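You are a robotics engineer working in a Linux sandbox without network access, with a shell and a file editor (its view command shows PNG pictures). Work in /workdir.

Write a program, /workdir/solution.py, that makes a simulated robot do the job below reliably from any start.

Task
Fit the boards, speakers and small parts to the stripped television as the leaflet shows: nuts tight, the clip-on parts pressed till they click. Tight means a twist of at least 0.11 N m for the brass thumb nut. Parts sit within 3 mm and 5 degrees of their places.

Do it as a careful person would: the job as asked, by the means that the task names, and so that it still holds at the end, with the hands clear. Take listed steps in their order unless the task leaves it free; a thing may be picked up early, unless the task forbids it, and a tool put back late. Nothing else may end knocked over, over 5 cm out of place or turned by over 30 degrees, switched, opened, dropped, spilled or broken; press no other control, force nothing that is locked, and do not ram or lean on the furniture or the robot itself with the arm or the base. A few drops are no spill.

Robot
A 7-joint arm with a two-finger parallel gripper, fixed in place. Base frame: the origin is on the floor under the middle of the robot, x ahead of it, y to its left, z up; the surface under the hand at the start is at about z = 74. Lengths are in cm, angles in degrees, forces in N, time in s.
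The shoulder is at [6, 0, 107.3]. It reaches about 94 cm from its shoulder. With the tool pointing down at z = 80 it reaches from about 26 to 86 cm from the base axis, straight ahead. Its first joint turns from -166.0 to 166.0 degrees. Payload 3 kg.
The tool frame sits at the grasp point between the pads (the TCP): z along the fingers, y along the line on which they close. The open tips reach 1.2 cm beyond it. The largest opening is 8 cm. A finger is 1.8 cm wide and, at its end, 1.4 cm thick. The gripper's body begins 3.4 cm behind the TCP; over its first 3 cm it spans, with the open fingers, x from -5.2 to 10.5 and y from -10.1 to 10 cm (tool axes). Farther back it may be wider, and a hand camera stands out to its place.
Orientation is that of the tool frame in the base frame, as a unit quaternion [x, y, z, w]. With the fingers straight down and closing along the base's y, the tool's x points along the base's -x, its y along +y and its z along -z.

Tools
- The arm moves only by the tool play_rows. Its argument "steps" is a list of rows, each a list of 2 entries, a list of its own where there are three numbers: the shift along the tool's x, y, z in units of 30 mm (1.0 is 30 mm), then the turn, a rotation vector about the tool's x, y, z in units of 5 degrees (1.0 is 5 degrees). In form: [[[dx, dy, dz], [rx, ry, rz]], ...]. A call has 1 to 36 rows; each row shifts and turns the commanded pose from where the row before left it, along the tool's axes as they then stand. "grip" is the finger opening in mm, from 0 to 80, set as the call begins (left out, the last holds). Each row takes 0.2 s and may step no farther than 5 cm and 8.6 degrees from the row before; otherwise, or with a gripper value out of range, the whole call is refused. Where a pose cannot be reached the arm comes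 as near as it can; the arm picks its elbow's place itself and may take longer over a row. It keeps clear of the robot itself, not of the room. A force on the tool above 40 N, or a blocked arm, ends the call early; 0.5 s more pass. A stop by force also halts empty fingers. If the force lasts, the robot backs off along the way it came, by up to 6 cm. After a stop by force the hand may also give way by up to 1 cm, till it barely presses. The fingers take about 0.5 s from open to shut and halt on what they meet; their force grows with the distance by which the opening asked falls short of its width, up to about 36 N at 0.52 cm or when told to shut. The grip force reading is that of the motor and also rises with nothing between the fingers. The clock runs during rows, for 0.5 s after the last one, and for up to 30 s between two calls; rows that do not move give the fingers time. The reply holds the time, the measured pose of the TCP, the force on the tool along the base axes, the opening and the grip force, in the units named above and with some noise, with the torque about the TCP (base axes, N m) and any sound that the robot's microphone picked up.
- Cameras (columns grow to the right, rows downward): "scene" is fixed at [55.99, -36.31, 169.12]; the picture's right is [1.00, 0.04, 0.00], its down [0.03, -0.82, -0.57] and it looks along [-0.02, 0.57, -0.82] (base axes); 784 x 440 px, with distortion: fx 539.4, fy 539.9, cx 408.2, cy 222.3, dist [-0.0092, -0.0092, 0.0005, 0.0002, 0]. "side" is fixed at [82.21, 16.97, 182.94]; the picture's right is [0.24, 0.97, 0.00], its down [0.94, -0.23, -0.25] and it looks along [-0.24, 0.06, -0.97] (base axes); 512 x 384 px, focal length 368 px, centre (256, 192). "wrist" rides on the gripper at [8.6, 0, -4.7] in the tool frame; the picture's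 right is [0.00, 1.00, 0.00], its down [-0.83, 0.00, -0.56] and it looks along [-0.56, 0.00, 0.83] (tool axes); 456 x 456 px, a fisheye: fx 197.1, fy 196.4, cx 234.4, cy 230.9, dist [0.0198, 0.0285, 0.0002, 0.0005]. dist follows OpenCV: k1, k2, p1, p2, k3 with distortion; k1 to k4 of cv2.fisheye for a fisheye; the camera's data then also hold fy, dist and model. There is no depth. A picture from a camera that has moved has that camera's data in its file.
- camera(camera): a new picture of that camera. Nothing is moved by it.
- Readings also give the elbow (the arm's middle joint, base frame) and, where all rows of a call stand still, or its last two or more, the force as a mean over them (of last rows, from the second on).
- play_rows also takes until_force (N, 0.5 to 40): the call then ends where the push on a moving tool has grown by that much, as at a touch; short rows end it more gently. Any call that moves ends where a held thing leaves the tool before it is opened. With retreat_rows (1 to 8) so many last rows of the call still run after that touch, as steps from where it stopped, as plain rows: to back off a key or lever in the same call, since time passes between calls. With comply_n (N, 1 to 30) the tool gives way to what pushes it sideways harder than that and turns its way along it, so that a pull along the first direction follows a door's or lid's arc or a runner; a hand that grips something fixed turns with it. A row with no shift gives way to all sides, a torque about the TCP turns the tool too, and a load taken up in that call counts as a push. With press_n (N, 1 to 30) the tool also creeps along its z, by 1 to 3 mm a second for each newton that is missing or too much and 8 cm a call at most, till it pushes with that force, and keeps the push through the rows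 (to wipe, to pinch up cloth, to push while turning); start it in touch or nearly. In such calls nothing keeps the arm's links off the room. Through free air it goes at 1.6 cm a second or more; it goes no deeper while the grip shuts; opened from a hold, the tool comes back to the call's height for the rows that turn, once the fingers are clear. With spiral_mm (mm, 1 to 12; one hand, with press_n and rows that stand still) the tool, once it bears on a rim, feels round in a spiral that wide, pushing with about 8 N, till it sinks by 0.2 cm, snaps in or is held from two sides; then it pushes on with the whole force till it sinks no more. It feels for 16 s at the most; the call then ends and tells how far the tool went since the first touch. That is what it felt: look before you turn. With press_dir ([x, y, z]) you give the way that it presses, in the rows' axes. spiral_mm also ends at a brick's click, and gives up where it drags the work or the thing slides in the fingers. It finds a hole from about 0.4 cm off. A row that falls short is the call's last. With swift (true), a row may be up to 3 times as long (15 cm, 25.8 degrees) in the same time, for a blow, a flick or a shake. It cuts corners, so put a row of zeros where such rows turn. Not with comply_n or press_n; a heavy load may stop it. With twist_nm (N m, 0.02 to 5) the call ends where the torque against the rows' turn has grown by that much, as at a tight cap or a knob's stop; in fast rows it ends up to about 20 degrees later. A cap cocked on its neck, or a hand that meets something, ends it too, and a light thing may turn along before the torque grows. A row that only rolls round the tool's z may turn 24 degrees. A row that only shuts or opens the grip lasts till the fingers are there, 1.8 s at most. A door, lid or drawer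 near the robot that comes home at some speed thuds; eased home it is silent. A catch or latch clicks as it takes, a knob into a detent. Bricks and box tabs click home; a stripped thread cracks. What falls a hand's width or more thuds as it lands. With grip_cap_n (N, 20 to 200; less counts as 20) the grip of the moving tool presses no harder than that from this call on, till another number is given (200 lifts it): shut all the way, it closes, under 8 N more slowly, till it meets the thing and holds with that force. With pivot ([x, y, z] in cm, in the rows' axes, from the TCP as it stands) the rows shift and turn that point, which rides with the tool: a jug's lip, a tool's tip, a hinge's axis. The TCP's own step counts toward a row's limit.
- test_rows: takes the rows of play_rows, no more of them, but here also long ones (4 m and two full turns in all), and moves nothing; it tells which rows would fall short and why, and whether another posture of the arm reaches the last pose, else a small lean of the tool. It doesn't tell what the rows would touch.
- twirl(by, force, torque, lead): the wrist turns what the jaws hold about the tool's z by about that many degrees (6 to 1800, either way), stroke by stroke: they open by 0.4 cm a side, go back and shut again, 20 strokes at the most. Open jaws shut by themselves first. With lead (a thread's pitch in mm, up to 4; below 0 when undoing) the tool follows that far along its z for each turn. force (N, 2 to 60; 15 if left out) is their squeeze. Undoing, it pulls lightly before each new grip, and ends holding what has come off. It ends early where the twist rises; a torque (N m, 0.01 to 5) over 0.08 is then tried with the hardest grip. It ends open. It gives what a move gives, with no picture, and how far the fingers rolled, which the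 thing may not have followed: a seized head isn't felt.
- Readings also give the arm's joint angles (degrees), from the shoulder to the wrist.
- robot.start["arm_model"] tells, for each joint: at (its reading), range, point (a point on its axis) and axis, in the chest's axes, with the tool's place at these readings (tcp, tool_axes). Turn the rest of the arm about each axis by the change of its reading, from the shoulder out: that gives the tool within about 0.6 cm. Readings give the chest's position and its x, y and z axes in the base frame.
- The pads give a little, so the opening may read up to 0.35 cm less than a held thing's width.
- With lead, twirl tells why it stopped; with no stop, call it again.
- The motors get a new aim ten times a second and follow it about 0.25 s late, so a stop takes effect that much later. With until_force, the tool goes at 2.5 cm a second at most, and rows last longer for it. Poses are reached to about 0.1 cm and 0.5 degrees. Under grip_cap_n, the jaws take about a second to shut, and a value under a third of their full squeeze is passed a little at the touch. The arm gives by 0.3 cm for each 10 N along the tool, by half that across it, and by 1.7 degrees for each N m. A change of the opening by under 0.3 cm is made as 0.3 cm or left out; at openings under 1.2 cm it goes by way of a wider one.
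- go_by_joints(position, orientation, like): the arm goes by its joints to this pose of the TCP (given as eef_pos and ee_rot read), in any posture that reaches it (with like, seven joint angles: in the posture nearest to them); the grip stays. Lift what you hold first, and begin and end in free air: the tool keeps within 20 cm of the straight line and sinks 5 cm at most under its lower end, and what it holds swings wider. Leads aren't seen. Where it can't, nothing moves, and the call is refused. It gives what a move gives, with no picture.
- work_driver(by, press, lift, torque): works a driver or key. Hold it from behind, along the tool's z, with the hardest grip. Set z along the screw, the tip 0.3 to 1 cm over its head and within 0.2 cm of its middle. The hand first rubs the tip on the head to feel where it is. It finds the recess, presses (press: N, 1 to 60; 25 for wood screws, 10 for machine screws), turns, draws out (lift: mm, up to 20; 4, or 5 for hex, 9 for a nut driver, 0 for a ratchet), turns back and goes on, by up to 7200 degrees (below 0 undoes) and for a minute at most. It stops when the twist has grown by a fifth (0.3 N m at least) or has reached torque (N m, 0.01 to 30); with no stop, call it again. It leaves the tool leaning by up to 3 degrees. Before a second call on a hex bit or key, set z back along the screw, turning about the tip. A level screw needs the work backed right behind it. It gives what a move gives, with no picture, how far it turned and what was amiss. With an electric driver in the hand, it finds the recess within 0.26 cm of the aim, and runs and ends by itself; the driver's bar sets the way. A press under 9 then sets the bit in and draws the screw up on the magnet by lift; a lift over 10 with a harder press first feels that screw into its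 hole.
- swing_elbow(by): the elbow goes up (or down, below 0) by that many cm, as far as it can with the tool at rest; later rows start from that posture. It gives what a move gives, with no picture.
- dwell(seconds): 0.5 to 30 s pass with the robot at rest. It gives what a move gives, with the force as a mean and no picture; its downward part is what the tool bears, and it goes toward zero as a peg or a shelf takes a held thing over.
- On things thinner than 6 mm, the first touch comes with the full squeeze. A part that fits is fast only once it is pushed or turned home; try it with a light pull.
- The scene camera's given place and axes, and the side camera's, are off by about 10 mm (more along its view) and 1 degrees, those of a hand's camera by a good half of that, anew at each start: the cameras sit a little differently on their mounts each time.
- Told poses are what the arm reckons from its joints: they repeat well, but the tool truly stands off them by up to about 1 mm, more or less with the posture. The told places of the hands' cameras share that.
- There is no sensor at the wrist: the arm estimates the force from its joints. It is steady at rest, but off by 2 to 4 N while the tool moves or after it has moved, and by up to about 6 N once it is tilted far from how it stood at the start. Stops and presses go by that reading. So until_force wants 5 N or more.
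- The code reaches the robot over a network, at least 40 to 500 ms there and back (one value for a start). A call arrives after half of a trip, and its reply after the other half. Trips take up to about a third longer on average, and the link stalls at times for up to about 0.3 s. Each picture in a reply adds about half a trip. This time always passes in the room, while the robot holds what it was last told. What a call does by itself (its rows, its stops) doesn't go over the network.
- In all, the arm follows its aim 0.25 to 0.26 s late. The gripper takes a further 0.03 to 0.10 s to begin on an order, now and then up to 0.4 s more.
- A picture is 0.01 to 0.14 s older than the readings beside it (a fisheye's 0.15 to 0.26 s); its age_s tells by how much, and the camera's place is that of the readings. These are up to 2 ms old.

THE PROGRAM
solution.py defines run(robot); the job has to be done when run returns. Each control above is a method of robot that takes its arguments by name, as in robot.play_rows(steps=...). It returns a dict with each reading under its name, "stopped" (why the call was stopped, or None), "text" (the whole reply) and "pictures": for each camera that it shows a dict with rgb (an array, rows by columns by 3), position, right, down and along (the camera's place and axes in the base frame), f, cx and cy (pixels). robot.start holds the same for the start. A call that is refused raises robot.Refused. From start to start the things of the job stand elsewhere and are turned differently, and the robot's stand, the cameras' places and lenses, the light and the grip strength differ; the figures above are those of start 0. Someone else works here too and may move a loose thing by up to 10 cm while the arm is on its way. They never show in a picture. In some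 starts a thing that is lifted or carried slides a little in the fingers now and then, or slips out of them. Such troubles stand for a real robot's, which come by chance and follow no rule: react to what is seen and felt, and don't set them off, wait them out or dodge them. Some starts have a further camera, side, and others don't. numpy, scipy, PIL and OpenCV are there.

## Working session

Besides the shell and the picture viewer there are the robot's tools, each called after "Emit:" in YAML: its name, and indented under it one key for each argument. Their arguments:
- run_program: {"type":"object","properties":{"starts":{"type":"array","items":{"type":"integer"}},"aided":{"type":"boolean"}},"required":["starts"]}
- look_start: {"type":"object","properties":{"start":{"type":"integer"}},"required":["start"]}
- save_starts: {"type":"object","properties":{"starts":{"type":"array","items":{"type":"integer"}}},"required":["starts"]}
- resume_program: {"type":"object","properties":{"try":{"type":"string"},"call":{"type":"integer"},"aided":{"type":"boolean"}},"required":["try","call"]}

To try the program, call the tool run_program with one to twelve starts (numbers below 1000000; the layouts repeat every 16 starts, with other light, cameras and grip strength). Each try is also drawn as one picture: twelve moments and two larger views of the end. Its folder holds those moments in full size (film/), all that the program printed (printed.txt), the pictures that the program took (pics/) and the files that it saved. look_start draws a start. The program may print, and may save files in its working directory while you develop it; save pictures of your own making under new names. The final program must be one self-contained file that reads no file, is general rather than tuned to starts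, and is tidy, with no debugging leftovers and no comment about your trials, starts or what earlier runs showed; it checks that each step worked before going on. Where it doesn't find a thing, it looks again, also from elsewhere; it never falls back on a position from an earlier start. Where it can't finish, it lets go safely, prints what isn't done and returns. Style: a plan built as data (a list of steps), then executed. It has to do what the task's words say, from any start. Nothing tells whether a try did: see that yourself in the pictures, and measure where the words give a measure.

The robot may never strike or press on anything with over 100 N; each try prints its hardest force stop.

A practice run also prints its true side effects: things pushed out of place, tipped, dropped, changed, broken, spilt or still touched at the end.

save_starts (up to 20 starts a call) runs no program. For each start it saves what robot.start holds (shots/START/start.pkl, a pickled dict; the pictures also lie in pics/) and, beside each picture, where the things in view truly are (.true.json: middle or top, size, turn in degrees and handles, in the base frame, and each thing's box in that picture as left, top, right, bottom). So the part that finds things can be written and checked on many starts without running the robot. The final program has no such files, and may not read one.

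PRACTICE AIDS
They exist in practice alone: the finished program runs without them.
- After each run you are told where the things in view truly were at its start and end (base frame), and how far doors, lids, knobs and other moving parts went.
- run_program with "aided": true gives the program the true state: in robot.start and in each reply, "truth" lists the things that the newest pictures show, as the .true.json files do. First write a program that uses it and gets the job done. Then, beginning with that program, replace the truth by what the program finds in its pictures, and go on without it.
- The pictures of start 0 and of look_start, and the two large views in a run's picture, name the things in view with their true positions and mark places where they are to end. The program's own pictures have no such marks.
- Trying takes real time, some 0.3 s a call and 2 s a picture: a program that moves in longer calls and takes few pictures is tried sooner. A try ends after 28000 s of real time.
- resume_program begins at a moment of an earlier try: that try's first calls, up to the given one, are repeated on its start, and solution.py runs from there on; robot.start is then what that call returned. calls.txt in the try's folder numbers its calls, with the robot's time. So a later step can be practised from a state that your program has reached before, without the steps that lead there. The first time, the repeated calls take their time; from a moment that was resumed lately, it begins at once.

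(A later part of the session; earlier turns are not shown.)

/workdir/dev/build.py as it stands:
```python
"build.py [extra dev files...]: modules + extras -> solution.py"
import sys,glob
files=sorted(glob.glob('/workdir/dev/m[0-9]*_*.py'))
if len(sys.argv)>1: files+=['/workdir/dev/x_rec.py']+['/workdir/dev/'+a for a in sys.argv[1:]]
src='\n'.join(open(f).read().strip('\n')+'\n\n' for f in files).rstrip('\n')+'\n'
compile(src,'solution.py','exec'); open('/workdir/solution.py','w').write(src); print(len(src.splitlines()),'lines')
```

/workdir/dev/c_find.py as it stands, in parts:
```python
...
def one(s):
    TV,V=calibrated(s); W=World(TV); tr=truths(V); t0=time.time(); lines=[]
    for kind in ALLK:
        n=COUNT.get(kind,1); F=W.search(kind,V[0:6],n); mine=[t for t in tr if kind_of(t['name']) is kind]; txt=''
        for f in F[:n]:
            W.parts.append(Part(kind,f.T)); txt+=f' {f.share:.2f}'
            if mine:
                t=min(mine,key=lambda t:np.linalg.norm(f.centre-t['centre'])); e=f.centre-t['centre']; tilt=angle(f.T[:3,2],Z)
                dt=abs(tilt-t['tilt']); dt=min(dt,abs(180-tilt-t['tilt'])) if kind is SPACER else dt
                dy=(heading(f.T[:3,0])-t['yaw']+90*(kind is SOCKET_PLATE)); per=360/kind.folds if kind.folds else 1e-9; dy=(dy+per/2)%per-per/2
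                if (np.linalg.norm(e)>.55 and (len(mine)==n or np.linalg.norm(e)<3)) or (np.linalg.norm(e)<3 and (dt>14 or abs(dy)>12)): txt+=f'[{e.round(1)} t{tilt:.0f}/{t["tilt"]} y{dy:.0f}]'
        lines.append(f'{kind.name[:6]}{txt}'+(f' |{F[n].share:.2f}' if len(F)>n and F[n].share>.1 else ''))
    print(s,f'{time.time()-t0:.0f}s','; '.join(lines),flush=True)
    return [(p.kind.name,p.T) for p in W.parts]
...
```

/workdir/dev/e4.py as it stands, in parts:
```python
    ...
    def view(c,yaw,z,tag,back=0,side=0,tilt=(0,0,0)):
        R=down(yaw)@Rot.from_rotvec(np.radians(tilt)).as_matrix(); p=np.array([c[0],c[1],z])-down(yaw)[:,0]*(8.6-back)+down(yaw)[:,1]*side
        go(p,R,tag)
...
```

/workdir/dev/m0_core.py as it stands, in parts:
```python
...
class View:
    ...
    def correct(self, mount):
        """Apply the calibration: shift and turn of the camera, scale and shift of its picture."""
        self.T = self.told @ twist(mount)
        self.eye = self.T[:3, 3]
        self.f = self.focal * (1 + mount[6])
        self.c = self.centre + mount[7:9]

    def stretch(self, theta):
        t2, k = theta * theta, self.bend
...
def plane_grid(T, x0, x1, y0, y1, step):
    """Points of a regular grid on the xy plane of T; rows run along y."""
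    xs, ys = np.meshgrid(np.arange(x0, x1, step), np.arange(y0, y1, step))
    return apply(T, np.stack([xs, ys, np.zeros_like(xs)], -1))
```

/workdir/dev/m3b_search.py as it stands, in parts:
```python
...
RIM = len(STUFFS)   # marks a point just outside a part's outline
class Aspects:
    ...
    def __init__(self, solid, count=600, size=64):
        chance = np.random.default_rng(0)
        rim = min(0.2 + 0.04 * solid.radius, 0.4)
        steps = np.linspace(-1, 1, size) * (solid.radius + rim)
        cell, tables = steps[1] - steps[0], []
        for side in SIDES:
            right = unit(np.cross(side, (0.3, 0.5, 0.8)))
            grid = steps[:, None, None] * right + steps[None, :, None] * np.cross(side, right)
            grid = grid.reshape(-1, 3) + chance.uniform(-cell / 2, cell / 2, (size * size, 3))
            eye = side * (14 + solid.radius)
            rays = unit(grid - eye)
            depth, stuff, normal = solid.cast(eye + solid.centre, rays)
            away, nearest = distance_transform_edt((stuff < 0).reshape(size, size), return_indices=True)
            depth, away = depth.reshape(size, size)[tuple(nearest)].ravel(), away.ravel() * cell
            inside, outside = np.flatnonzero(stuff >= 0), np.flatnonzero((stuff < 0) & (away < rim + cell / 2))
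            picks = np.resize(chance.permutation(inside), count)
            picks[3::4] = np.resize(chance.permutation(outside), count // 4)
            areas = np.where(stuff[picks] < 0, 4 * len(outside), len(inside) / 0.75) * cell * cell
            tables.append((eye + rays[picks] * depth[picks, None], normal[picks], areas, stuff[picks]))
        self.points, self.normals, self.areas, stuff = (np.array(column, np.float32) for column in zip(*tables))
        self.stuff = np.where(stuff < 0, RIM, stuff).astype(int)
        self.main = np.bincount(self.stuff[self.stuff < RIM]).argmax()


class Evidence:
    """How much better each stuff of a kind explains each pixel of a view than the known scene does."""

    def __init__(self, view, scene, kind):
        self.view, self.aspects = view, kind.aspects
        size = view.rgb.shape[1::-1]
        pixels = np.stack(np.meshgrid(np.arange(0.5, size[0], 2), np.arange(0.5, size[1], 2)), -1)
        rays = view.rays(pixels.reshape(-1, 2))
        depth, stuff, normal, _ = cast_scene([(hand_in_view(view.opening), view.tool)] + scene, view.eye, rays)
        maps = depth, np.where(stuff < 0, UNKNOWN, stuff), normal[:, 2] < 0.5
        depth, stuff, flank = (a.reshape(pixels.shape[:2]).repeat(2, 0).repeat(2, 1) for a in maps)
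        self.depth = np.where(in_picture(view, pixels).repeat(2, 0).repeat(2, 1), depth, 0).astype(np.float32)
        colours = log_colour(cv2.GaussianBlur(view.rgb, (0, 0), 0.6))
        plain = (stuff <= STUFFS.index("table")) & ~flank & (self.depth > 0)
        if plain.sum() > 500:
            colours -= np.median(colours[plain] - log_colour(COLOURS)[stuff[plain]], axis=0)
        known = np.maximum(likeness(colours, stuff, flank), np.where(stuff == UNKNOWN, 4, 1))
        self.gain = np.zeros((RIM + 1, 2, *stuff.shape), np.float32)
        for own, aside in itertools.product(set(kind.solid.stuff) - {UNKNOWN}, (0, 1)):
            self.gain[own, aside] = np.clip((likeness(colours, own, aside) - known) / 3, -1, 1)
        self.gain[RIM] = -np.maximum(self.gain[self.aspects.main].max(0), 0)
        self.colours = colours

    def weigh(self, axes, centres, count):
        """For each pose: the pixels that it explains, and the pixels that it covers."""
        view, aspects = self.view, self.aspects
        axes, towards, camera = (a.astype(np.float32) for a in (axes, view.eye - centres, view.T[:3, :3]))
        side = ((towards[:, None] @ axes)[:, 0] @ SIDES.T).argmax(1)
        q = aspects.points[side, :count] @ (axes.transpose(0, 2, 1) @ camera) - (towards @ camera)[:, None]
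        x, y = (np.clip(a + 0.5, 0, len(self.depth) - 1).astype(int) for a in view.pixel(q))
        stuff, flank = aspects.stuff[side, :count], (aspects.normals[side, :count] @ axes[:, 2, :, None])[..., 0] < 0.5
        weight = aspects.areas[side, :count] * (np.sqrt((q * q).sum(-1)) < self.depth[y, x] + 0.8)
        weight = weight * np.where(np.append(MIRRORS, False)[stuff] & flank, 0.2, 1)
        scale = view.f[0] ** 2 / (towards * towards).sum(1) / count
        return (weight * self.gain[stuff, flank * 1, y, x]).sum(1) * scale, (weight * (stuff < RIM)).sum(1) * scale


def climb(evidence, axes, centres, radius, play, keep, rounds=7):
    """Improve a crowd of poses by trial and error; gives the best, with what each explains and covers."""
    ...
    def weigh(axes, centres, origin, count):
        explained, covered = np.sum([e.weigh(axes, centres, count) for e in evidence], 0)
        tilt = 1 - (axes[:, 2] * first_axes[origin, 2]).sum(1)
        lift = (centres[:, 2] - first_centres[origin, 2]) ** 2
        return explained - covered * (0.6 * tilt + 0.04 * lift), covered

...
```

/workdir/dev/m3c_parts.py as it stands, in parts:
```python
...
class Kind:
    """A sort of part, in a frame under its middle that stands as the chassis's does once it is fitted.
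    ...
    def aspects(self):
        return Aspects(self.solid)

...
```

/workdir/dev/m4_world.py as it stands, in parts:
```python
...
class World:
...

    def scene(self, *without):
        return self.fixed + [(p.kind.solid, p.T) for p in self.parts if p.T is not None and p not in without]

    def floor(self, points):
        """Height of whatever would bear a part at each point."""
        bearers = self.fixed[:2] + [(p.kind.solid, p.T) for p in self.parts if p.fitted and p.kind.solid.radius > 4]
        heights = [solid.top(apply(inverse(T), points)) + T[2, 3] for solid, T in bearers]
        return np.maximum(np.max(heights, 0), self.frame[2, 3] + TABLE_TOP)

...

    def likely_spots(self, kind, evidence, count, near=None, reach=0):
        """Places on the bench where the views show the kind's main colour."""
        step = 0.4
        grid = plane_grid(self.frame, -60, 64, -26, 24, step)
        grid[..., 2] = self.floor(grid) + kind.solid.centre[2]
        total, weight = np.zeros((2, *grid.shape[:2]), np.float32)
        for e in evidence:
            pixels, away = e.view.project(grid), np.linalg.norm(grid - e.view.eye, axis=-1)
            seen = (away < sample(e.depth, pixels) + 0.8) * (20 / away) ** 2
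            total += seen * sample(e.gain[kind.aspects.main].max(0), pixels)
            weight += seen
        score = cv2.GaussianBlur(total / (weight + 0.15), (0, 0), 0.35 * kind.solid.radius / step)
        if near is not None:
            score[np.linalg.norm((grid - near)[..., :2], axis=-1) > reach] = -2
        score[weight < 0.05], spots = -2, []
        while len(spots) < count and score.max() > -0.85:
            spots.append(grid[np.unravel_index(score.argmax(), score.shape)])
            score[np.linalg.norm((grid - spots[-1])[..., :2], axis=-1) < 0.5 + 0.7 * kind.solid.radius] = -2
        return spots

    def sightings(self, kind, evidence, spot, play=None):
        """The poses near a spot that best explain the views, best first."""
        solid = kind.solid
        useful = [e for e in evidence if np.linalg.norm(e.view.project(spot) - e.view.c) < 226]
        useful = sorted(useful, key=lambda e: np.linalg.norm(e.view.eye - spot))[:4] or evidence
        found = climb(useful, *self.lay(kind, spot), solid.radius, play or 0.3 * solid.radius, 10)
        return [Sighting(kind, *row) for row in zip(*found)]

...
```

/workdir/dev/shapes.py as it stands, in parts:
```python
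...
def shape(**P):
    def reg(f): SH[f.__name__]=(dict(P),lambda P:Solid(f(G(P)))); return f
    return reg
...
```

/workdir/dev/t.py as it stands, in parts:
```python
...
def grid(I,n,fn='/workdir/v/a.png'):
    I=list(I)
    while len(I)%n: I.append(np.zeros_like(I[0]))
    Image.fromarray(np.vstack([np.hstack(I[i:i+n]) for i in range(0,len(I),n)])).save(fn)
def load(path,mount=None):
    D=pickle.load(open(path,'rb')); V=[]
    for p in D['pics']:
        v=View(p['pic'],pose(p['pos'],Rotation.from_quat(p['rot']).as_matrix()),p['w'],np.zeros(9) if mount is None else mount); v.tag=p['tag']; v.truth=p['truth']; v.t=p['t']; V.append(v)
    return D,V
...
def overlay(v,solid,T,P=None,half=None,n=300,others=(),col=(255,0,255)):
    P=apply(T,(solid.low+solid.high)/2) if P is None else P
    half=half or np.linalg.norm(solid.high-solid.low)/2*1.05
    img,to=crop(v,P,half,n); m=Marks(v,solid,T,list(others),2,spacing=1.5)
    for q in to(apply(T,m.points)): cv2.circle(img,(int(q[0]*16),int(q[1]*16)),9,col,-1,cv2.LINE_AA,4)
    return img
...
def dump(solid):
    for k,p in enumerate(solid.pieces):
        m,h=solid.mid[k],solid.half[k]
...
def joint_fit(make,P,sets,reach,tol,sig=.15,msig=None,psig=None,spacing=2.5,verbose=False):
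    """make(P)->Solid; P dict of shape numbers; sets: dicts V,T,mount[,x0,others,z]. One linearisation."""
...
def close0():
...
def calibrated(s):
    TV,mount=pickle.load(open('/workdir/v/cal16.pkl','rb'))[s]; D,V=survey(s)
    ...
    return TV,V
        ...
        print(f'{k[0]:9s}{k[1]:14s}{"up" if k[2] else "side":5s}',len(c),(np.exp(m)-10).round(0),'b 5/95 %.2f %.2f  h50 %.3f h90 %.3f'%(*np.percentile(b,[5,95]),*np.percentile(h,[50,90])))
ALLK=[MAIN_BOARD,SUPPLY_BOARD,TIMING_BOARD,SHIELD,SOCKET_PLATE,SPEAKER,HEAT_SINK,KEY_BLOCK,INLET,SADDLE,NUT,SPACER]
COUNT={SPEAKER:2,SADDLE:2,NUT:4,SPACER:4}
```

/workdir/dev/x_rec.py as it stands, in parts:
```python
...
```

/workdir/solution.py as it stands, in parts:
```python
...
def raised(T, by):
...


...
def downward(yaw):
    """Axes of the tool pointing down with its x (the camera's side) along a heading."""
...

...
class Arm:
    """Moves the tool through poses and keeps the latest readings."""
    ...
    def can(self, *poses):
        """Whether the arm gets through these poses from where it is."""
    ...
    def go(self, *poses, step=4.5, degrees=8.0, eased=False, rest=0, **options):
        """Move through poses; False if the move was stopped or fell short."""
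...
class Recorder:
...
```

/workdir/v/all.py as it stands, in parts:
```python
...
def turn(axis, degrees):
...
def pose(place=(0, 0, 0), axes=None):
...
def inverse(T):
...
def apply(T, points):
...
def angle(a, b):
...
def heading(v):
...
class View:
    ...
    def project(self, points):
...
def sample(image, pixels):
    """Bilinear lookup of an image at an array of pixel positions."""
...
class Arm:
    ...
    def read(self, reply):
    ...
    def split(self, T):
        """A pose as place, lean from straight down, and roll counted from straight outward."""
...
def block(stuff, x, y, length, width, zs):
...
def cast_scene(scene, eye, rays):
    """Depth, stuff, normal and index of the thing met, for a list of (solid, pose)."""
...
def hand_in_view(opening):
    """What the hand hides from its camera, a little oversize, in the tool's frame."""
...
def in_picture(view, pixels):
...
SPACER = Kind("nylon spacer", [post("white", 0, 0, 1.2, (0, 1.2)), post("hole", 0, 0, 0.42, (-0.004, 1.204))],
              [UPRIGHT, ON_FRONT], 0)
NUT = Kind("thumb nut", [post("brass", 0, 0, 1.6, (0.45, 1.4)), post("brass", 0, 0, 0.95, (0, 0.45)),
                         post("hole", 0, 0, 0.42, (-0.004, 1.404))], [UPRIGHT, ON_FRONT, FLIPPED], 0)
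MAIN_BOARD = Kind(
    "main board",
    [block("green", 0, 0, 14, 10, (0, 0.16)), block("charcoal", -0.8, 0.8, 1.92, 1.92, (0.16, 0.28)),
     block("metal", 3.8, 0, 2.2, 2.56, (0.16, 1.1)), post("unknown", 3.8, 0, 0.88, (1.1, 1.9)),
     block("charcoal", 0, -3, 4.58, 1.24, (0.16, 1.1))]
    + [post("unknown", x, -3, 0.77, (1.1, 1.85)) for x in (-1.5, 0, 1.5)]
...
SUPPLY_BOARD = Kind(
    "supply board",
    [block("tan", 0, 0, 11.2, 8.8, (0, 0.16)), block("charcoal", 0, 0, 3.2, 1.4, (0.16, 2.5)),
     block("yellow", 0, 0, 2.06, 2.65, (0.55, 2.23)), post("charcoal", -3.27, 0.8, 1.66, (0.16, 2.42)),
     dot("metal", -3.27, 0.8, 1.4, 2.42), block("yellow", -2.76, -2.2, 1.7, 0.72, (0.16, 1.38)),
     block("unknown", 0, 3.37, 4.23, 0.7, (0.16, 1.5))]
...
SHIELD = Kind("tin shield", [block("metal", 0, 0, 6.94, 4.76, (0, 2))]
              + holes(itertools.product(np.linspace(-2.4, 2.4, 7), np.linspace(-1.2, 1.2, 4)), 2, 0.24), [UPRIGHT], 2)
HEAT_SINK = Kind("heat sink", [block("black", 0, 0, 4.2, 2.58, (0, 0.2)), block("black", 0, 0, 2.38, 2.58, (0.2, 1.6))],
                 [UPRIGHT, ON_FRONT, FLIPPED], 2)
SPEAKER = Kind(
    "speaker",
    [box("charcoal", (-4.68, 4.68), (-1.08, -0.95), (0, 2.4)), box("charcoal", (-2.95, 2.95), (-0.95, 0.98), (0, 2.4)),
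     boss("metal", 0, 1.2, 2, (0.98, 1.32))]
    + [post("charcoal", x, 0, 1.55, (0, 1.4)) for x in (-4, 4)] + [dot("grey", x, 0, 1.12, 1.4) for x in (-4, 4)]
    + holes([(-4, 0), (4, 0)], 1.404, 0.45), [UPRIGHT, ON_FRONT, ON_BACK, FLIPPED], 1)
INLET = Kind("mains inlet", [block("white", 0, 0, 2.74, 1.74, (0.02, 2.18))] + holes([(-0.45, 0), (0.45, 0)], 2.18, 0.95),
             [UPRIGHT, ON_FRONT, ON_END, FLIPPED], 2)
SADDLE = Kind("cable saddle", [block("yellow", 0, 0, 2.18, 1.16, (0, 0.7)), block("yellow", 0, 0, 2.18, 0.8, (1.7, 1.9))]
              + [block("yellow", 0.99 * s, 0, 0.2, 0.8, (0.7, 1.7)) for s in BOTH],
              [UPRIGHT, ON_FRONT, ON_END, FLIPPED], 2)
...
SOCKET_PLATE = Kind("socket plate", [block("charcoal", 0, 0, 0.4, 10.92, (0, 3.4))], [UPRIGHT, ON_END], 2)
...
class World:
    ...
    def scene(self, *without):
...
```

```bash
cd /workdir; export OMP_NUM_THREADS=1 OPENBLAS_NUM_THREADS=1; cat > dev/m1b_stuff.py <<'E'
# ---------------------------------------------------------------- colours

# stuff: usual colour where it faces up, spread of its log brightness and of its hue, whether it mirrors
LOOKS = {
    "mat": ((75, 110, 98), 0.22, 0.035, False), "table": ((107, 133, 156), 0.25, 0.04, False),
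    "steel": ((152, 159, 165), 0.27, 0.035, False), "metal": ((135, 137, 135), 0.3, 0.04, True),
    "black": ((13, 14, 15), 0.38, 0.06, False), "charcoal": ((49, 51, 51), 0.25, 0.04, False),
    "grey": ((78, 82, 84), 0.22, 0.04, False), "white": ((185, 187, 177), 0.25, 0.04, False),
    "brass": ((172, 143, 62), 0.38, 0.06, True), "yellow": ((160, 128, 38), 0.3, 0.06, False),
    "orange": ((155, 115, 38), 0.25, 0.06, False), "red": ((78, 46, 47), 0.27, 0.05, False),
    "green": ((74, 104, 74), 0.23, 0.05, False), "blue": ((44, 72, 116), 0.23, 0.06, False),
    "tan": ((147, 131, 85), 0.22, 0.045, False), "wood": ((125, 108, 72), 0.35, 0.06, False),
    "hole": ((35, 38, 35), 0.5, 0.12, False), "label": ((170, 177, 184), 0.4, 0.04, False),
    "paper": ((200, 198, 178), 0.35, 0.05, False), "unknown": ((90, 90, 90), 0.8, 0.3, False),
}
STUFFS = list(LOOKS)
UNKNOWN = STUFFS.index("unknown")
COLOURS, BRIGHTNESS_SPREAD, HUE_SPREAD, MIRRORS = (np.array(column) for column in zip(*LOOKS.values()))
PLAIN = ~MIRRORS & (BRIGHTNESS_SPREAD < 0.39)


def log_colour(rgb):
    return np.log(np.asarray(rgb, np.float32) + 10)


def shades(colours):
    """Log colours as brightness and as hue, which is a complex number."""
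    r, g, b = np.moveaxis(colours, -1, 0)
    return (r + g + b) / 3, (r - b) * 0.707 + (2 * g - r - b) * 0.408j


def likeness(shade, usual, spread, tint):
    """Log likelihood of shades about a usual one, whose hue may be stronger or paler; a stray one gets 0."""
    strength = abs(usual[1]) + 1e-6
    off = (shade[1] - usual[1]) * (np.conj(usual[1]) + 1e-6) / strength
    along = tint + 0.2 * strength
    misfit = ((shade[0] - usual[0]) / spread) ** 2 + (off.real / along) ** 2 + (off.imag / tint) ** 2
    return np.maximum(-misfit / 2 - np.log(spread * tint * along), 0)


def looks_like(shade, stuff, flank):
    """The likeness to stuffs that face up or, darker, aside."""
    brightness, hue = (a[stuff] for a in shades(log_colour(COLOURS)))
    spread, tint = (a.astype(np.float32)[stuff] for a in (BRIGHTNESS_SPREAD, HUE_SPREAD))
    flank = np.asarray(flank, np.float32)
    return likeness(shade, (brightness - 0.4 * flank, hue), spread + 0.08 * flank, tint + 0.025 * flank)
E
python - <<'E'
s=open('/workdir/dev/m3b_search.py').read()
old=s[s.index("        colours = log_colour(cv2.G"):s.index("    def weigh(self")]
new='''        colours = log_colour(cv2.GaussianBlur(view.rgb, (0, 0), 0.6))
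        plain = (stuff <= STUFFS.index("table")) & ~flank & (self.depth > 0)
        cast = np.median(colours[plain] - log_colour(COLOURS)[stuff[plain]], axis=0) if plain.sum() > 500 else 0
        shade = shades(colours - cast)
        known = np.maximum(looks_like(shade, stuff, flank), np.where(stuff == UNKNOWN, 4, 1))
        window = 4.2 * kind.solid.radius * view.f[0] / np.quantile(depth[np.isfinite(depth) & (depth > 8)], 0.15)
        if window < 200:
            around = shades(log_colour(cv2.medianBlur(view.rgb, int(window) | 1)) - cast)
            known = np.maximum(known, likeness(shade, around, 0.2, 0.05))
        self.gain = np.zeros((RIM + 1, 2, *stuff.shape), np.float32)
        for own, aside in itertools.product(set(kind.solid.stuff) - {UNKNOWN}, (0, 1)):
            self.gain[own, aside] = np.clip((looks_like(shade, own, aside) - known) / 3, -1, 1)
        self.gain[RIM] = -np.maximum(self.gain[self.aspects.main].max(0), 0)
        self.colours = colours - cast

'''
s=s.replace(old,new).replace("np.where(stuff[picks] < 0, 4 * len(outside), len(inside) / 0.75) * cell * cell","np.where(stuff[picks] < 0, 4 * 0.6, 4 / 3) * len(inside) * cell * cell")
open('/workdir/dev/m3b_search.py','w').write(s)
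E
cat >> dev/m3c_parts.py <<'E'
LEAFLET = Kind("leaflet", [block("paper", 0, 0, 41.8, 30.6, (-0.2, 0))], [turn(X, 62)], 1)
E
cat > /tmp/a.py <<'E'
exec(open('/workdir/dev/t.py').read())
V,TV,mount=close0(); L=pose((70.87,60.99,98.15),turn(Z,-44)@turn(X,62))@pose((9.8,-11.2,0)); print((inverse(TV)@L).round(2))
I=[];out={}
for s in range(16):
    TV,V=calibrated(s); W=World(TV); k=LEAFLET; vs=[V[0],V[2],V[4],V[6],V[10]]
    ev=[Evidence(v,W.scene(),k) for v in vs]
    axes=np.array([TV[:3,:3]@turn(Z,y)@k.rests[0] for y in range(-20,21,2)]); c=np.tile(apply(TV,(0,22,11.8)),(len(axes),1))
    a,c,m,cov=climb(ev,axes,c,k.solid.radius,3,6); T=pose(c[0],a[0]); q=[dict(V=vs,T=T,mount=pickle.load(open('v/cal16.pkl','rb'))[s][1],others=W.scene()[1:])]
    for r,tol in ((8,3),(4,1.5),(2,.7)): joint_fit(lambda _:k.solid,{},q,r,tol,msig=[1e-6]*9,psig=[1,1,1,.05,.05,.05],spacing=4)
    D=inverse(TV)@T; D2=inverse(TV)@q[0]['T']; out[s]=q[0]['T']
    print(s,'%.2f'%(m[0]/cov[0]),D[:3,3].round(1),round(heading(D[:3,0])),round(angle(D[:3,2],Z)),'|',D2[:3,3].round(1),round(heading(D2[:3,0])),round(angle(D2[:3,2],Z),1))
    if s<3: I.append(overlay(V[0],k.solid,q[0]['T'],n=500))
grid(I,3); pickle.dump(out,open('v/leaf16.pkl','wb'))
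E
python /tmp/a.py
```

```text
[[ 1.   -0.01  0.02  0.03]
 [ 0.02  0.47 -0.88 22.64]
 [ 0.    0.88  0.47 11.84]
 [ 0.    0.    0.    1.  ]]
0 0.61 [ 0.4 21.6 11.7] 0 60 | [ 0.  23.2 11.5] 1 60.5
1 0.48 [-2.1 25.6 12.1] -4 64 | [-2.6 26.3 11.3] -2 60.0
2 0.60 [-0.5 22.4 12.1] -4 62 | [-0.  24.8 11.4] 2 60.3
3 0.48 [ 3.8 21.8 11.9] -8 69 | [ 4.3 23.6 11.4] -2 60.6
4 0.55 [ 3.6 22.3 12. ] -8 68 | [ 5.7 24.  11.4] -2 60.4
5 0.49 [ 5.7 21.6 12.1] -8 70 | [ 8.6 24.6 10.9] -3 60.1
6 0.46 [-3.2 22.9 12. ] -5 62 | [-3.3 22.9 11.4] -2 60.4
7 0.66 [-2.4 25.2 11.5] -4 59 | [-2.7 25.6 11.4] -3 60.5
8 0.20 [-1.8 23.5 12.1] -4 60 | [-1.5 23.3 11.3] 0 60.0
9 0.78 [ 3.4 26.4 11.8] 15 60 | [ 2.5 27.5 10.9] 12 54.9
10 0.64 [ 0.9 24.2 11.4] -6 65 | [ 1.  25.9 11.5] -2 60.6
11 0.53 [-1.1 22.1 12.1] 0 67 | [ 0.  25.1 11.4] -1 60.4
12 0.37 [-4.1 25.2 11.8] -6 60 | [-4.2 24.9 11.3] -3 60.3
13 0.57 [-3.5 22.4 11.8] -16 75 | [-3.  25.5 12. ] -13 58.6
14 0.62 [-4.  22.3 11.6] 6 67 | [-3.6 24.5 11.4] 5 60.5
15 0.49 [-5.1 23.2 11.9] -1 62 | [-5.3 22.9 11.4] 0 59.7
```

View /workdir/v/a.png

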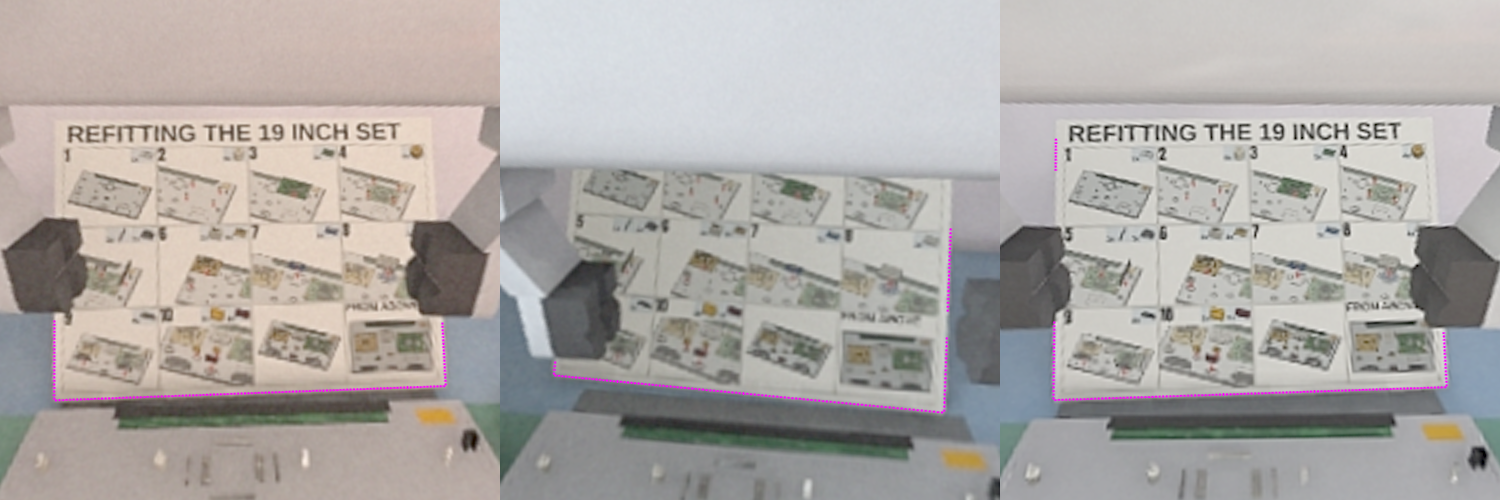

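```bash
cd /workdir; export OMP_NUM_THREADS=1 OPENBLAS_NUM_THREADS=1; python - <<'E'
s=open('/workdir/dev/m3b_search.py').read()
old=s[s.index("class Evidence"):s.index("        colours = log_colour(cv2.G")]
new='''def draw(view, scene):
    """Depth, stuff and whether the surface faces aside, for each pixel of a view of the hand and a scene."""
    pixels = np.stack(np.meshgrid(*[np.arange(0.5, len(view.rgb), 2)] * 2), -1)
    depth = np.where(in_picture(view, pixels), np.inf, 0).astype(np.float32).ravel()
    stuff, flank = np.full(len(depth), UNKNOWN), np.ones(len(depth), bool)
    rays = view.rays(pixels.reshape(-1, 2))
    for solid, T in [(hand_in_view(view.opening), view.tool)] + scene:
        key = solid.mid.tobytes(), T.tobytes()
        if key not in view.drawn:
            away, made_of, normal, _ = cast_scene([(solid, T)], view.eye, rays)
            met = np.flatnonzero(made_of >= 0)
            view.drawn[key] = met, away[met], made_of[met], normal[met, 2] < 0.5
        met, away, made_of, aside = view.drawn[key]
        first = away < depth[met]
        depth[met[first]], stuff[met[first]], flank[met[first]] = away[first], made_of[first], aside[first]
    return [a.reshape(pixels.shape[:2]).repeat(2, 0).repeat(2, 1) for a in (depth, stuff, flank)]


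class Evidence:
    """How much better each stuff of a kind explains each pixel of a view than the known scene does."""

    def __init__(self, view, scene, kind):
        self.view, self.aspects = view, kind.aspects
        self.depth, stuff, flank = depth, _, _ = draw(view, scene)
'''
s=s.replace(old,new).replace("np.where(stuff == UNKNOWN, 4, 1)","np.where(stuff >= STUFFS.index(\"paper\"), 4.5, 1)")
open('/workdir/dev/m3b_search.py','w').write(s)
s=open('/workdir/dev/m0_core.py').read()
s=s.replace("        self.c = self.centre + mount[7:9]\n","        self.c = self.centre + mount[7:9]\n        self.drawn = {}\n")
open('/workdir/dev/m0_core.py','w').write(s)
s=open('/workdir/dev/m4_world.py').read()
s=s.replace('''    def scene(self, *without):''','''    def find_leaflet(self, views):
        """Add the leaflet, which leans somewhere behind the chassis, to the fixed things."""
        evidence = [Evidence(view, self.fixed, LEAFLET) for view in views]
        trials = np.array(list(itertools.product(np.arange(-12, 12.1, 1.5), np.arange(21, 32.0), range(-18, 19, 3))))
        axes = np.array([self.frame[:3, :3] @ turn(Z, yaw) @ LEAFLET.rests[0] for yaw in trials[:, 2]])
        centres = apply(self.frame, trials * (1, 1, 0) + 11.4 * Z)
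        best = sum(e.weigh(axes, centres, 300)[0] for e in evidence).argmax()
        self.fixed.append((LEAFLET.solid, pose(centres[best], axes[best])))

    def scene(self, *without):''')
s=s.replace("plane_grid(self.frame, -60, 64, -26, 24, step)","plane_grid(self.frame, -56, 60, -25, 22, step)")
open('/workdir/dev/m4_world.py','w').write(s)
s=open('/workdir/dev/m3c_parts.py').read()
s=s.replace("turn(X, 62)","turn(X, 60.3)")
open('/workdir/dev/m3c_parts.py','w').write(s)
s=open('/workdir/dev/c_find.py').read()
s=s.replace("lines=[]\n","lines=[]; W.find_leaflet(V[0:6]); L=inverse(TV)@W.fixed[2][1]; lines.append(f'L{L[0,3]:.0f},{L[1,3]:.0f},{heading(L[:3,0]):.0f}')\n")
s=s.replace("txt+=f'[{e.round(1)} t{tilt:.0f}/{t[\"tilt\"]} y{dy:.0f}]'","txt+=f'[e{np.linalg.norm(e):.1f} t{tilt:.0f}/{t[\"tilt\"]} y{dy:.0f}]' if np.linalg.norm(e)<3 else '[@%.0f,%.0f]'%tuple(apply(inverse(TV),f.centre)[:2])")
s=s.replace("txt+=f' {f.share:.2f}'","txt+=f' {f.share*100:.0f}'").replace("f' |{F[n].share:.2f}'","f'|{F[n].share*100:.0f}'").replace("kind.name[:6]","kind.name[:4]")
open('/workdir/dev/c_find.py','w').write(s)
E
time python dev/c_find.py 0 1 2 3
```

```text
0 22s L0,22,-3; main 61|57; supp 33|20; timi 68|29; tin  72[e0.9 t5/0 y0]|13; sock 45|40; spea 51[e0.3 t100/90 y-180] 9[@41,-13]; heat 74; key  78; main 80[e0.3 t176/90 y-3]|58; cabl 65 54|49; thum 78 73 45[@-42,6] 39[@-41,5]|34; nylo 76 72 65[e0.3 t90/0 y0] 62|60
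1 22s L-3,24,-3; main 48[e0.5 t9/11 y-180]|34; supp 45|31; timi 71|34; tin  62|12; sock 46|20; spea 56[e0.5 t6/13 y-180] 50[@11,14]|35; heat 52; key  40; main 76|74; cabl 73 65|52; thum 75 36[@-52,20] 25[@-53,21] 25[@-52,22]|22; nylo 75 71 66[@17,21] 64|63
2 20s L0,24,3; main 65; supp 38|21; timi 63|15; tin  81|19; sock 48|23; spea 49[e0.1 t93/90 y-179] 22[@13,14]|13; heat 55|20; key  71; main 76|38; cabl 54 51|49; thum 77 74 54[@-45,-14] 36[@-53,21]|34; nylo 76 67 62 53[@21,21]|48
3 20s L4,23,-6; main 66[e0.6 t5/4 y-0]|58; supp 47[e1.1 t4/6 y0]|25; timi 61; tin  76|63; sock 45|43; spea 79 14[@22,23]; heat 59[e0.6 t4/0 y-4]; key  65; main 76|73; cabl 71 57|50; thum 40[@-24,10] 39[@-52,19] 38[@-25,7] 37[@-25,6]|34; nylo 74 74 66[@23,21] 65[@23,20]|63
real	0m50.232s
user	1m28.670s
sys	0m2.001s
```

```bash
cd /workdir; export OMP_NUM_THREADS=1 OPENBLAS_NUM_THREADS=1; cat > /tmp/a.py <<'E'
exec(open('/workdir/dev/t.py').read())
I=[]
for s,vi,ks in ((3,3,(NUT,SPACER,SPEAKER)),(3,5,(SPEAKER,MAIN_BOARD,SOCKET_PLATE)),(1,1,(SUPPLY_BOARD,INLET,SADDLE))):
    TV,V=calibrated(s); W=World(TV); W.find_leaflet(V[:6]); v=V[vi]; I.append(v.rgb[40:380,30:430])
    for k in ks:
        e=Evidence(v,W.scene(),k); g=e.gain[k.aspects.main]
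        I.append((np.stack([g[0],g[0],g[1]],-1)*127+127).astype(np.uint8)[40:380,30:430]*(e.depth[40:380,30:430,None]>9))
grid(I,4)
E
python /tmp/a.py
```

```text
(no output)
```

View /workdir/v/a.png

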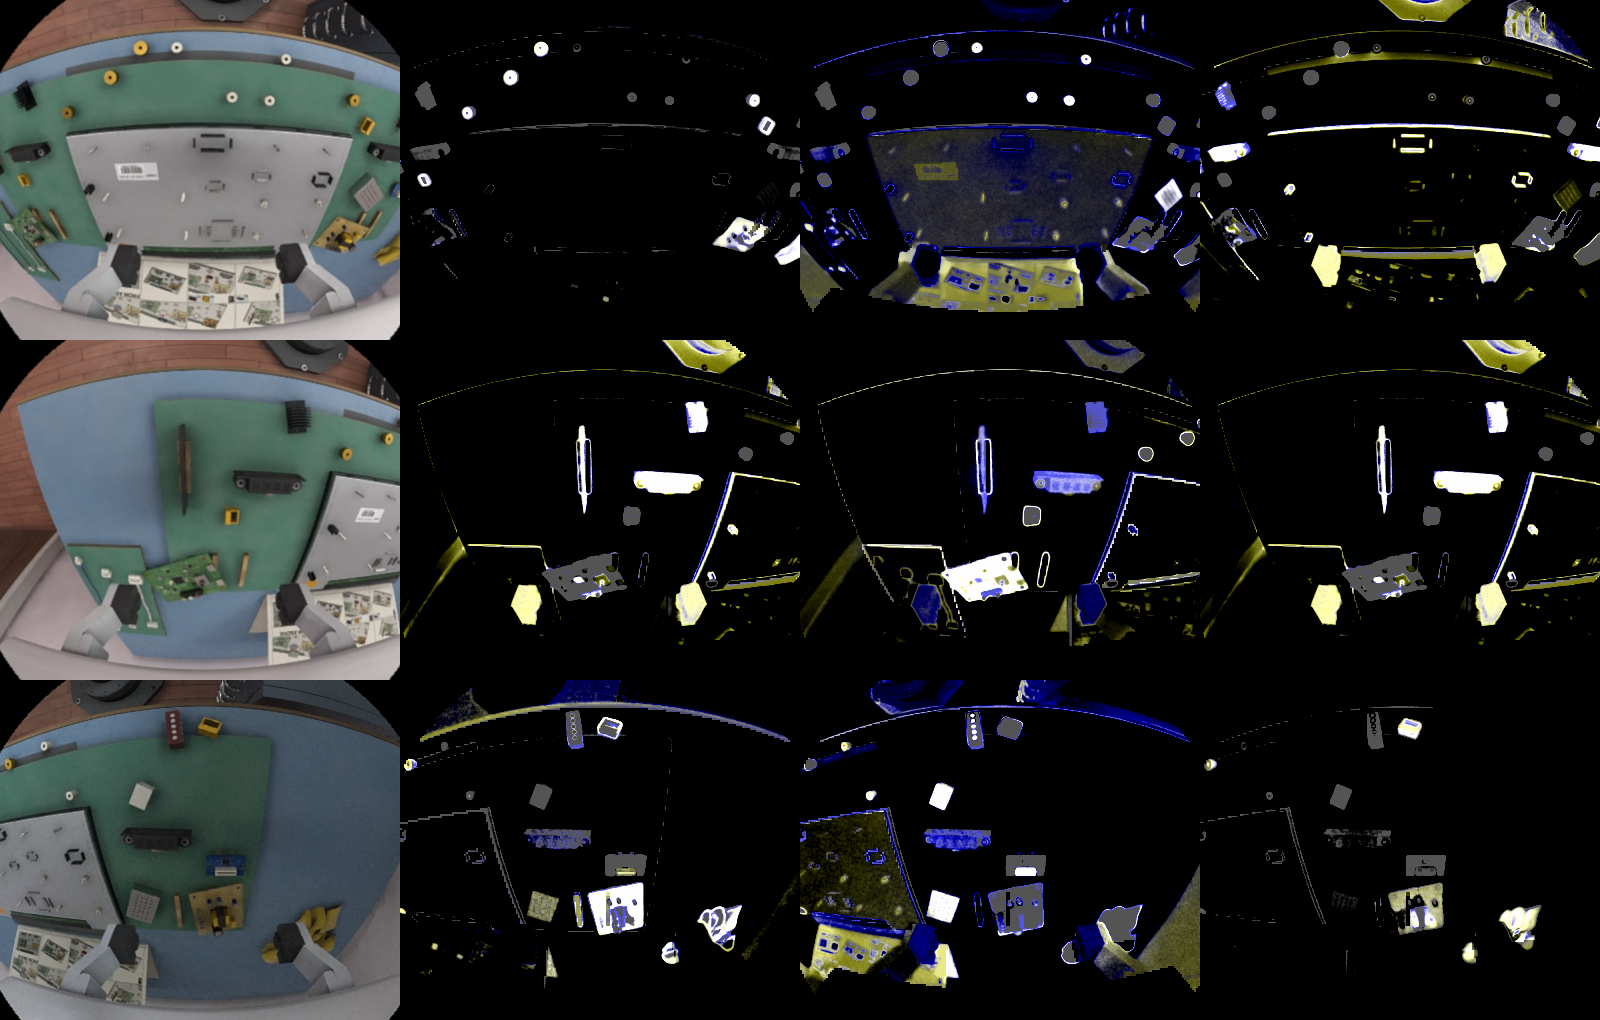

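```bash
cd /workdir; export OMP_NUM_THREADS=1 OPENBLAS_NUM_THREADS=1; python - <<'E'
s=open('/workdir/dev/m4_world.py').read()
old=s[s.index("    def likely_spots"):s.index("    def sightings")]
new='''    def likely_spots(self, kind, evidence, count, near=None, reach=0):
        """Places on the bench where the views show a patch of the kind's main colour and about its size."""
        step, solid = 0.4, kind.solid
        grid = plane_grid(self.frame, -56, 60, -25, 22, step)
        grid[..., 2] = self.floor(grid) + min(solid.high[2] * 0.8, 1.5)
        total, weight = np.zeros((2, *grid.shape[:2]), np.float32)
        for e in evidence:
            pixels, away = e.view.project(grid), np.linalg.norm(grid - e.view.eye, axis=-1)
            seen = (away < sample(e.depth, pixels) + 0.8) * (25 / away) ** 5
            total += seen * sample(np.maximum(e.gain[kind.aspects.main].max(0), 0), pixels)
            weight += seen
        colour = total / (weight + 0.02)
        inner, outer = (cv2.GaussianBlur(colour, (0, 0), size * solid.radius / step) for size in (0.35, 1.0))
        score, spots = inner - outer, []
        for leaflet, T in self.fixed[2:]:
            local = apply(inverse(T), grid)
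            score[(abs(local[..., 0]) < leaflet.high[0] + 1.5) & (local[..., 2] < 1)] = 0
        if near is not None:
            score[np.linalg.norm((grid - near)[..., :2], axis=-1) > reach] = 0
        while len(spots) < count and score.max() > 0.02:
            spots.append(grid[np.unravel_index(score.argmax(), score.shape)])
            score[np.linalg.norm((grid - spots[-1])[..., :2], axis=-1) < 0.5 + 0.7 * solid.radius] = 0
        return spots

'''
s=s.replace(old,new)
open('/workdir/dev/m4_world.py','w').write(s)
s=open('/workdir/dev/m3b_search.py').read()
s=s.replace("- known) / 3, -1, 1)","- known) / 5, -0.7, 1)")
open('/workdir/dev/m3b_search.py','w').write(s)
s=open('/workdir/dev/t.py').read()
s=s.replace("SHIELD,SOCKET_PLATE,SPEAKER,HEAT","SHIELD,SPEAKER,SOCKET_PLATE,HEAT")
open('/workdir/dev/t.py','w').write(s)
s=open('/workdir/dev/c_find.py').read()
s=s.replace("kind.name[:4]","kind.name.split()[-1 if kind in(INLET,SPACER,NUT,SADDLE,SOCKET_PLATE,HEAT_SINK,SHIELD) else 0][:4]").replace("F[n].share>.1","F[n].share>F[n-1].share-.2").replace("lines.append(f'L{L[0,3]:.0f},{L[1,3]:.0f},{heading(L[:3,0]):.0f}')","pass")
open('/workdir/dev/c_find.py','w').write(s)
E
time python dev/c_find.py
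```

```text
0 21s main 60; supp 43; timi 58; shie 62; spea 79 38[e0.5 t89/90 y-180]; plat 54|51; sink 69; key 68; inle 67[e0.3 t180/90 y6]; sadd 46 40|30; nut 60 59 56 54; spac 71 68 60[e0.3 t95/0 y0] 55
1 22s main 44[e1.1 t8/11 y-175]; supp 37[e0.7 t4/9 y5]; timi 58; shie 40; spea 80 49; plat 56; sink 46; key 32; inle 72; sadd 50 46|41; nut 61 61 60 54; spac 65[e0.1 t93/0 y0] 64 58[e0.3 t92/0 y-0] 39[e0.2 t87/0 y-0]
3 21s main 63; supp 50; timi 56; shie 59; spea 77 77; plat 38|26; sink 52; key 55; inle 73; sadd 49 48|31; nut 64 61 57 55; spac 71 65 53[e0.3 t88/0 y0] 46[e0.3 t88/0 y-0]
2 22s main 53[e0.7 t2/8 y-3]|47; supp 31[e0.4 t4/0 y177]|13; timi 52; shie 73; spea 81 29[e0.4 t85/90 y-178]|12; plat 54|43; sink 47; key 63; inle 73; sadd 36 35|26; nut 63 63 61 56; spac 70 59 59 45
4 20s main 59; supp 43; timi 52; shie 65; spea 73 73; plat 40|28; sink 55; key 60; inle 74[e0.3 t175/90 y7]; sadd 50 47|30; nut 63 60 58 30|25; spac 69 67 66 58
5 21s main 57; supp 43; timi 59; shie 50; spea 74 63[e0.3 t96/0 y0]; plat 39|27; sink 44[e0.2 t18/0 y4]; key 57; inle 69[e0.1 t175/90 y4]; sadd 49 41|29; nut 62 61 60 58; spac 70 63 51 48[@30,18]|47
6 20s main 64; supp 43; timi 53; shie 48; spea 71 58[e0.5 t90/0 y-179]; plat 44|27; sink 51[e0.4 t167/0 y-5]; key 36; inle 63; sadd 47 36|35; nut 60 56 54 47; spac 64 64[e0.2 t83/0 y0] 62 50
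7 21s main 43[e0.7 t10/10 y-11]; supp 39; timi 57; shie 43; spea 81 68; plat 49|34; sink 43[e0.4 t11/0 y21]; key 55; inle 64; sadd 41 40|31; nut 61 61 56 50; spac 70 60 49[e0.3 t86/0 y-0] 46[e0.3 t93/0 y-0]|27
8 22s main 68; supp 30[e0.6 t4/8 y-16]|14; timi 55; shie 52; spea 70[e0.6 t2/0 y0] 14[e0.3 t84/90 y177]|9; plat 30; sink 57; key 52; inle 63; sadd 39 35|28; nut 61 52 51 45[e0.8 t3/180 y0]|25; spac 60 60[e0.2 t80/0 y-0] 52[e0.2 t95/0 y-0] 51[e0.2 t92/0 y-0]|37
9 22s main 61[e0.6 t10/10 y-1]|41; supp 41[e0.5 t4/8 y-178]; timi 55; shie 77; spea 79 65; plat 55|44; sink 40[e0.7 t13/0 y-16]; key 63; inle 64; sadd 46 40|29; nut 63 61 55 53; spac 75 73 72 71
10 20s main 58[e0.7 t1/8 y-7]; supp 34|15; timi 60; shie 72; spea 81 73; plat 49|39; sink 61; key 42; inle 71; sadd 50 43|31; nut 59 55 49 41[e0.3 t84/180 y0]|22; spac 67 65 63 38[e0.1 t84/0 y-0]|28
11 20s main 61; supp 36[e0.8 t10/6 y-10]; timi 57; shie 61; spea 76 63; plat 63; sink 40[e0.2 t12/0 y-12]; key 68; inle 58; sadd 44 37|29; nut 62 59 57 48|32; spac 63[e0.2 t92/0 y-0] 59 40[e0.2 t92/0 y-0] 37[e0.3 t85/0 y0]|19
12 21s main 66; supp 34[e0.6 t4/0 y1]; timi 57; shie 56; spea 73 67; plat 50; sink 57; key 52; inle 71; sadd 52 34|32; nut 63 62 60 44|29; spac 63 61 48[e0.3 t88/0 y-0] 44[e0.2 t84/0 y0]|41
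13 22s main 61; supp 36[e0.6 t14/0 y3]; timi 58; shie 68; spea 80 60; plat 37|33; sink 55; key 50; inle 74; sadd 48 46|32; nut 63 58 56 48; spac 72 67 63[e0.2 t94/0 y0] 49[e0.5 t87/0 y0]
14 21s main 52[e0.7 t4/8 y-4]; supp 31[e0.6 t9/0 y-0]|14; timi 49; shie 67; spea 78 70; plat 47; sink 63[e0.7 t16/0 y5]; key 80; inle 38[e0.1 t81/90 y-28]; sadd 45 26|23; nut 59 57 56 54; spac 66 65[e0.2 t82/0 y0] 59 56[e0.4 t89/0 y-0]
15 20s main 38[e0.4 t5/9 y-178]; supp 42[e1.2 t6/0 y5]; timi 57; shie 44; spea 80 76; plat 61; sink 54[e0.6 t9/12 y2]; key 56; inle 69; sadd 54 40|31; nut 53 46 46[e0.2 t88/0 y0] 37|27; spac 69 66 35[e0.3 t97/0 y-0] 34|23
real	2m56.449s
user	5m33.092s
sys	0m6.282s
```

```bash
cd /workdir
cat > dev/e7.py <<'E'
def run(robot):
    R=Recorder(robot); A=Arm(R)
    TV=pose((58.25,34.41,76.42),turn(Z,-45)); P=apply(TV,(-58,-11,-2.42))
    A.go(pose(P+Z*22,TV[:3,:3]@downward(-90)),grip=28)
    def touch(tag,ax,h,yaw=-90):
        T=pose(P+Z*h,TV[:3,:3]@downward(yaw)@ax)
        if not A.can(raised(T,3),T,raised(T,-h+1)): print(tag,'no reach'); return
        A.go(raised(T,3),T,rest=3); f0=A.force; m0=np.array(A.reply['moment'])
        A.go(raised(T,-h),step=.2,until_force=6); z=A.tool[2,3]-74; f=A.force-f0
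        A.go(raised(A.aim,-.25),step=.1,rest=3); f=A.force-f0; m=np.array(A.reply['moment'])-m0
        arm=np.cross(f,m)/(f@f)*100
        print(tag,'h %.2f'%z,'f',f.round(1),'arm',(arm@T[:3,:3]).round(1),np.round(A.reply['joint angles']))
        A.go(raised(T,3))
    for th in (0,15,30,40,50,60,70,80): touch(f'xup{th}',turn(Y,th),3+th/12)
    for th in (15,22,28,35,42,50): touch(f'xdown{th}',turn(Y,-th),2+th/6)
    for th in (12,25,35,-25,-35): touch(f'side{th}',turn(X,th),2.5+abs(th)/7)
E
python dev/build.py e7.py; python -c "
exec(open('/workdir/dev/t.py').read())
print(downward(-90)@turn(Y,30))"
```

```text
883 lines
[[ 0.    -1.     0.   ]
 [-0.866 -0.    -0.5  ]
 [ 0.5    0.    -0.866]]
```

Emit:
run_program:
  starts: [0]
  aided: true

```text
start 0: the program ran to its end; ended at 172 s after 80 calls; force stops 1, the hardest at 40 N; side effects: none; picture: runs/010_start0/film.png
truly, at the start (base frame, cm): nylon spacer middle [36.7, 24.8, 74.6], turned 81.0 degrees; nylon spacer middle [33.1, 31.8, 75.4], turned -127.0 degrees; nylon spacer middle [41.6, 22.8, 75.4], turned -68.0 degrees; nylon spacer middle [32.1, 34.9, 75.4], turned 172.0 degrees; green main board middle [85.7, 17.1, 76.8], turned -87.0 degrees; blue timing board middle [27.7, 60.2, 76.3], turned -45.0 degrees; brass thumb nut middle [37.1, 33.1, 75.5], turned -71.0 degrees; brass thumb nut middle [46.8, 22.2, 75.5], turned 22.0 degrees; brass thumb nut middle [51.2, 10.2, 74.7], turned 68.0 degrees; brass thumb nut middle [51.6, 18.5, 75.5], turned 4.0 degrees; black heat sink middle [84.3, -5.6, 75.3], turned 11.0 degrees; brown supply board middle [37.5, 67.2, 77.1], turned -32.0 degrees; tin shield middle [37.5, 51.0, 75.8], turned 32.0 degrees; small speaker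 middle [29.1, 48.1, 76.0], turned -45.0 degrees; small speaker middle [59.5, -0.8, 75.3], turned 144.0 degrees; white mains inlet middle [23.3, 57.8, 75.7], turned 179.0 degrees
truly, at the end (base frame, cm): nylon spacer middle [36.7, 24.8, 74.6], turned 81.0 degrees; nylon spacer middle [33.1, 31.8, 75.4], turned -127.0 degrees; nylon spacer middle [41.6, 22.8, 75.4], turned -68.0 degrees; green main board middle [85.7, 17.1, 76.8], turned -87.0 degrees; blue timing board middle [27.7, 60.2, 76.3], turned -45.0 degrees; brass thumb nut middle [37.1, 33.1, 75.5], turned -71.0 degrees; brass thumb nut middle [46.8, 22.2, 75.5], turned 22.0 degrees; brass thumb nut middle [51.2, 10.2, 74.7], turned 68.0 degrees; brass thumb nut middle [51.6, 18.5, 75.5], turned 4.0 degrees; black heat sink middle [84.3, -5.6, 75.3], turned 11.0 degrees; brown supply board middle [37.5, 67.2, 77.1], turned -32.0 degrees; tin shield middle [37.5, 51.0, 75.8], turned 32.0 degrees; small speaker middle [29.1, 48.1, 76.0], turned -45.0 degrees; small speaker middle [59.5, -0.8, 75.3], turned 144.0 degrees; white mains inlet middle [23.3, 57.8, 75.7], turned 179.0 degrees; red key block middle [14.6, 53.8, 75.7], turned 83.0 degrees
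xup0 h 1.21 f [-0.4 -1.   4.1] arm [-0.4  0.4 -0.1] [80. 50.  8. 94. -9. 37. 48.]
xup15 h 1.41 f [-3.2 -3.8  6.7] arm [ 0.2 -2.8  0.5] [75. 55. 13. 81. -2. 56. 40.]
xup30 h 1.48 f [-0.3  0.   4.4] arm [ 3.3 -5.3  1.8] [72. 66. 16. 63.  3. 77. 36.]
xup40 h 1.49 f [-0.2 -2.   5.1] arm [1.5 0.9 1.9] [74. 82. 18. 34.  5. 99. 36.]
xup50 no reach
xup60 no reach
xup70 no reach
xup80 no reach
xdown15 h 1.42 f [ 1.2 -0.8  5.7] arm [ 3.   0.4 -1. ] [ 89.  47.  -2. 102. -23.  22.  64.]
xdown22 h 1.46 f [ 0.1 -0.6  7.9] arm [ 0.5 -1.5 -0.1] [ 97.  47. -10. 104. -31.  16.  74.]
xdown28 h 1.52 f [ 0.2 -0.9  4.9] arm [ 1.8 -2.8 -0.2] [104.  48. -19. 105. -37.  11.  84.]
xdown35 h 1.53 f [-1.3  0.3  5.8] arm [ 3.7 -1.6 -2.3] [113.  51. -29. 106. -45.   7.  98.]
xdown42 h 2.74 f [ 0.5 -1.6  4. ] arm [ 8.6  2.5 -6.3] [129.  58. -44. 110. -31.  -0.  94.]
xdown50 h 4.21 f [0.3 1.3 4.2] arm [ 2.8 -1.1 -6.4] [  39.   71.   61.  109. -132.   73.  118.]
side12 h 1.74 f [ 1.7 -1.8  5.4] arm [ 0.9  1.7 -1.3] [ 44.  84.  71.  80. -83.  84.  77.]
side25 h 2.26 f [ 0.9 -2.1  6.8] arm [ 0.9  2.5 -2.1] [ 55.  82.  67.  68. -80.  96.  74.]
side35 h 2.56 f [-0.2 -2.7  7.7] arm [ 1.8 -0.2  0.9] [ 65.  83.  63.  55. -80. 105.  70.]
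side-25 h 2.27 f [ 0.5 -2.1  6.5] arm [-0.3 -4.8 -0.8] [ 26.  82.  65.  99. -79.  40.  73.]
side-35 h 2.60 f [ 0.6 -1.5  6.7] arm [-1.   1.   0.3] [ 24.  84.  62. 102. -76.  28.  69.]
```

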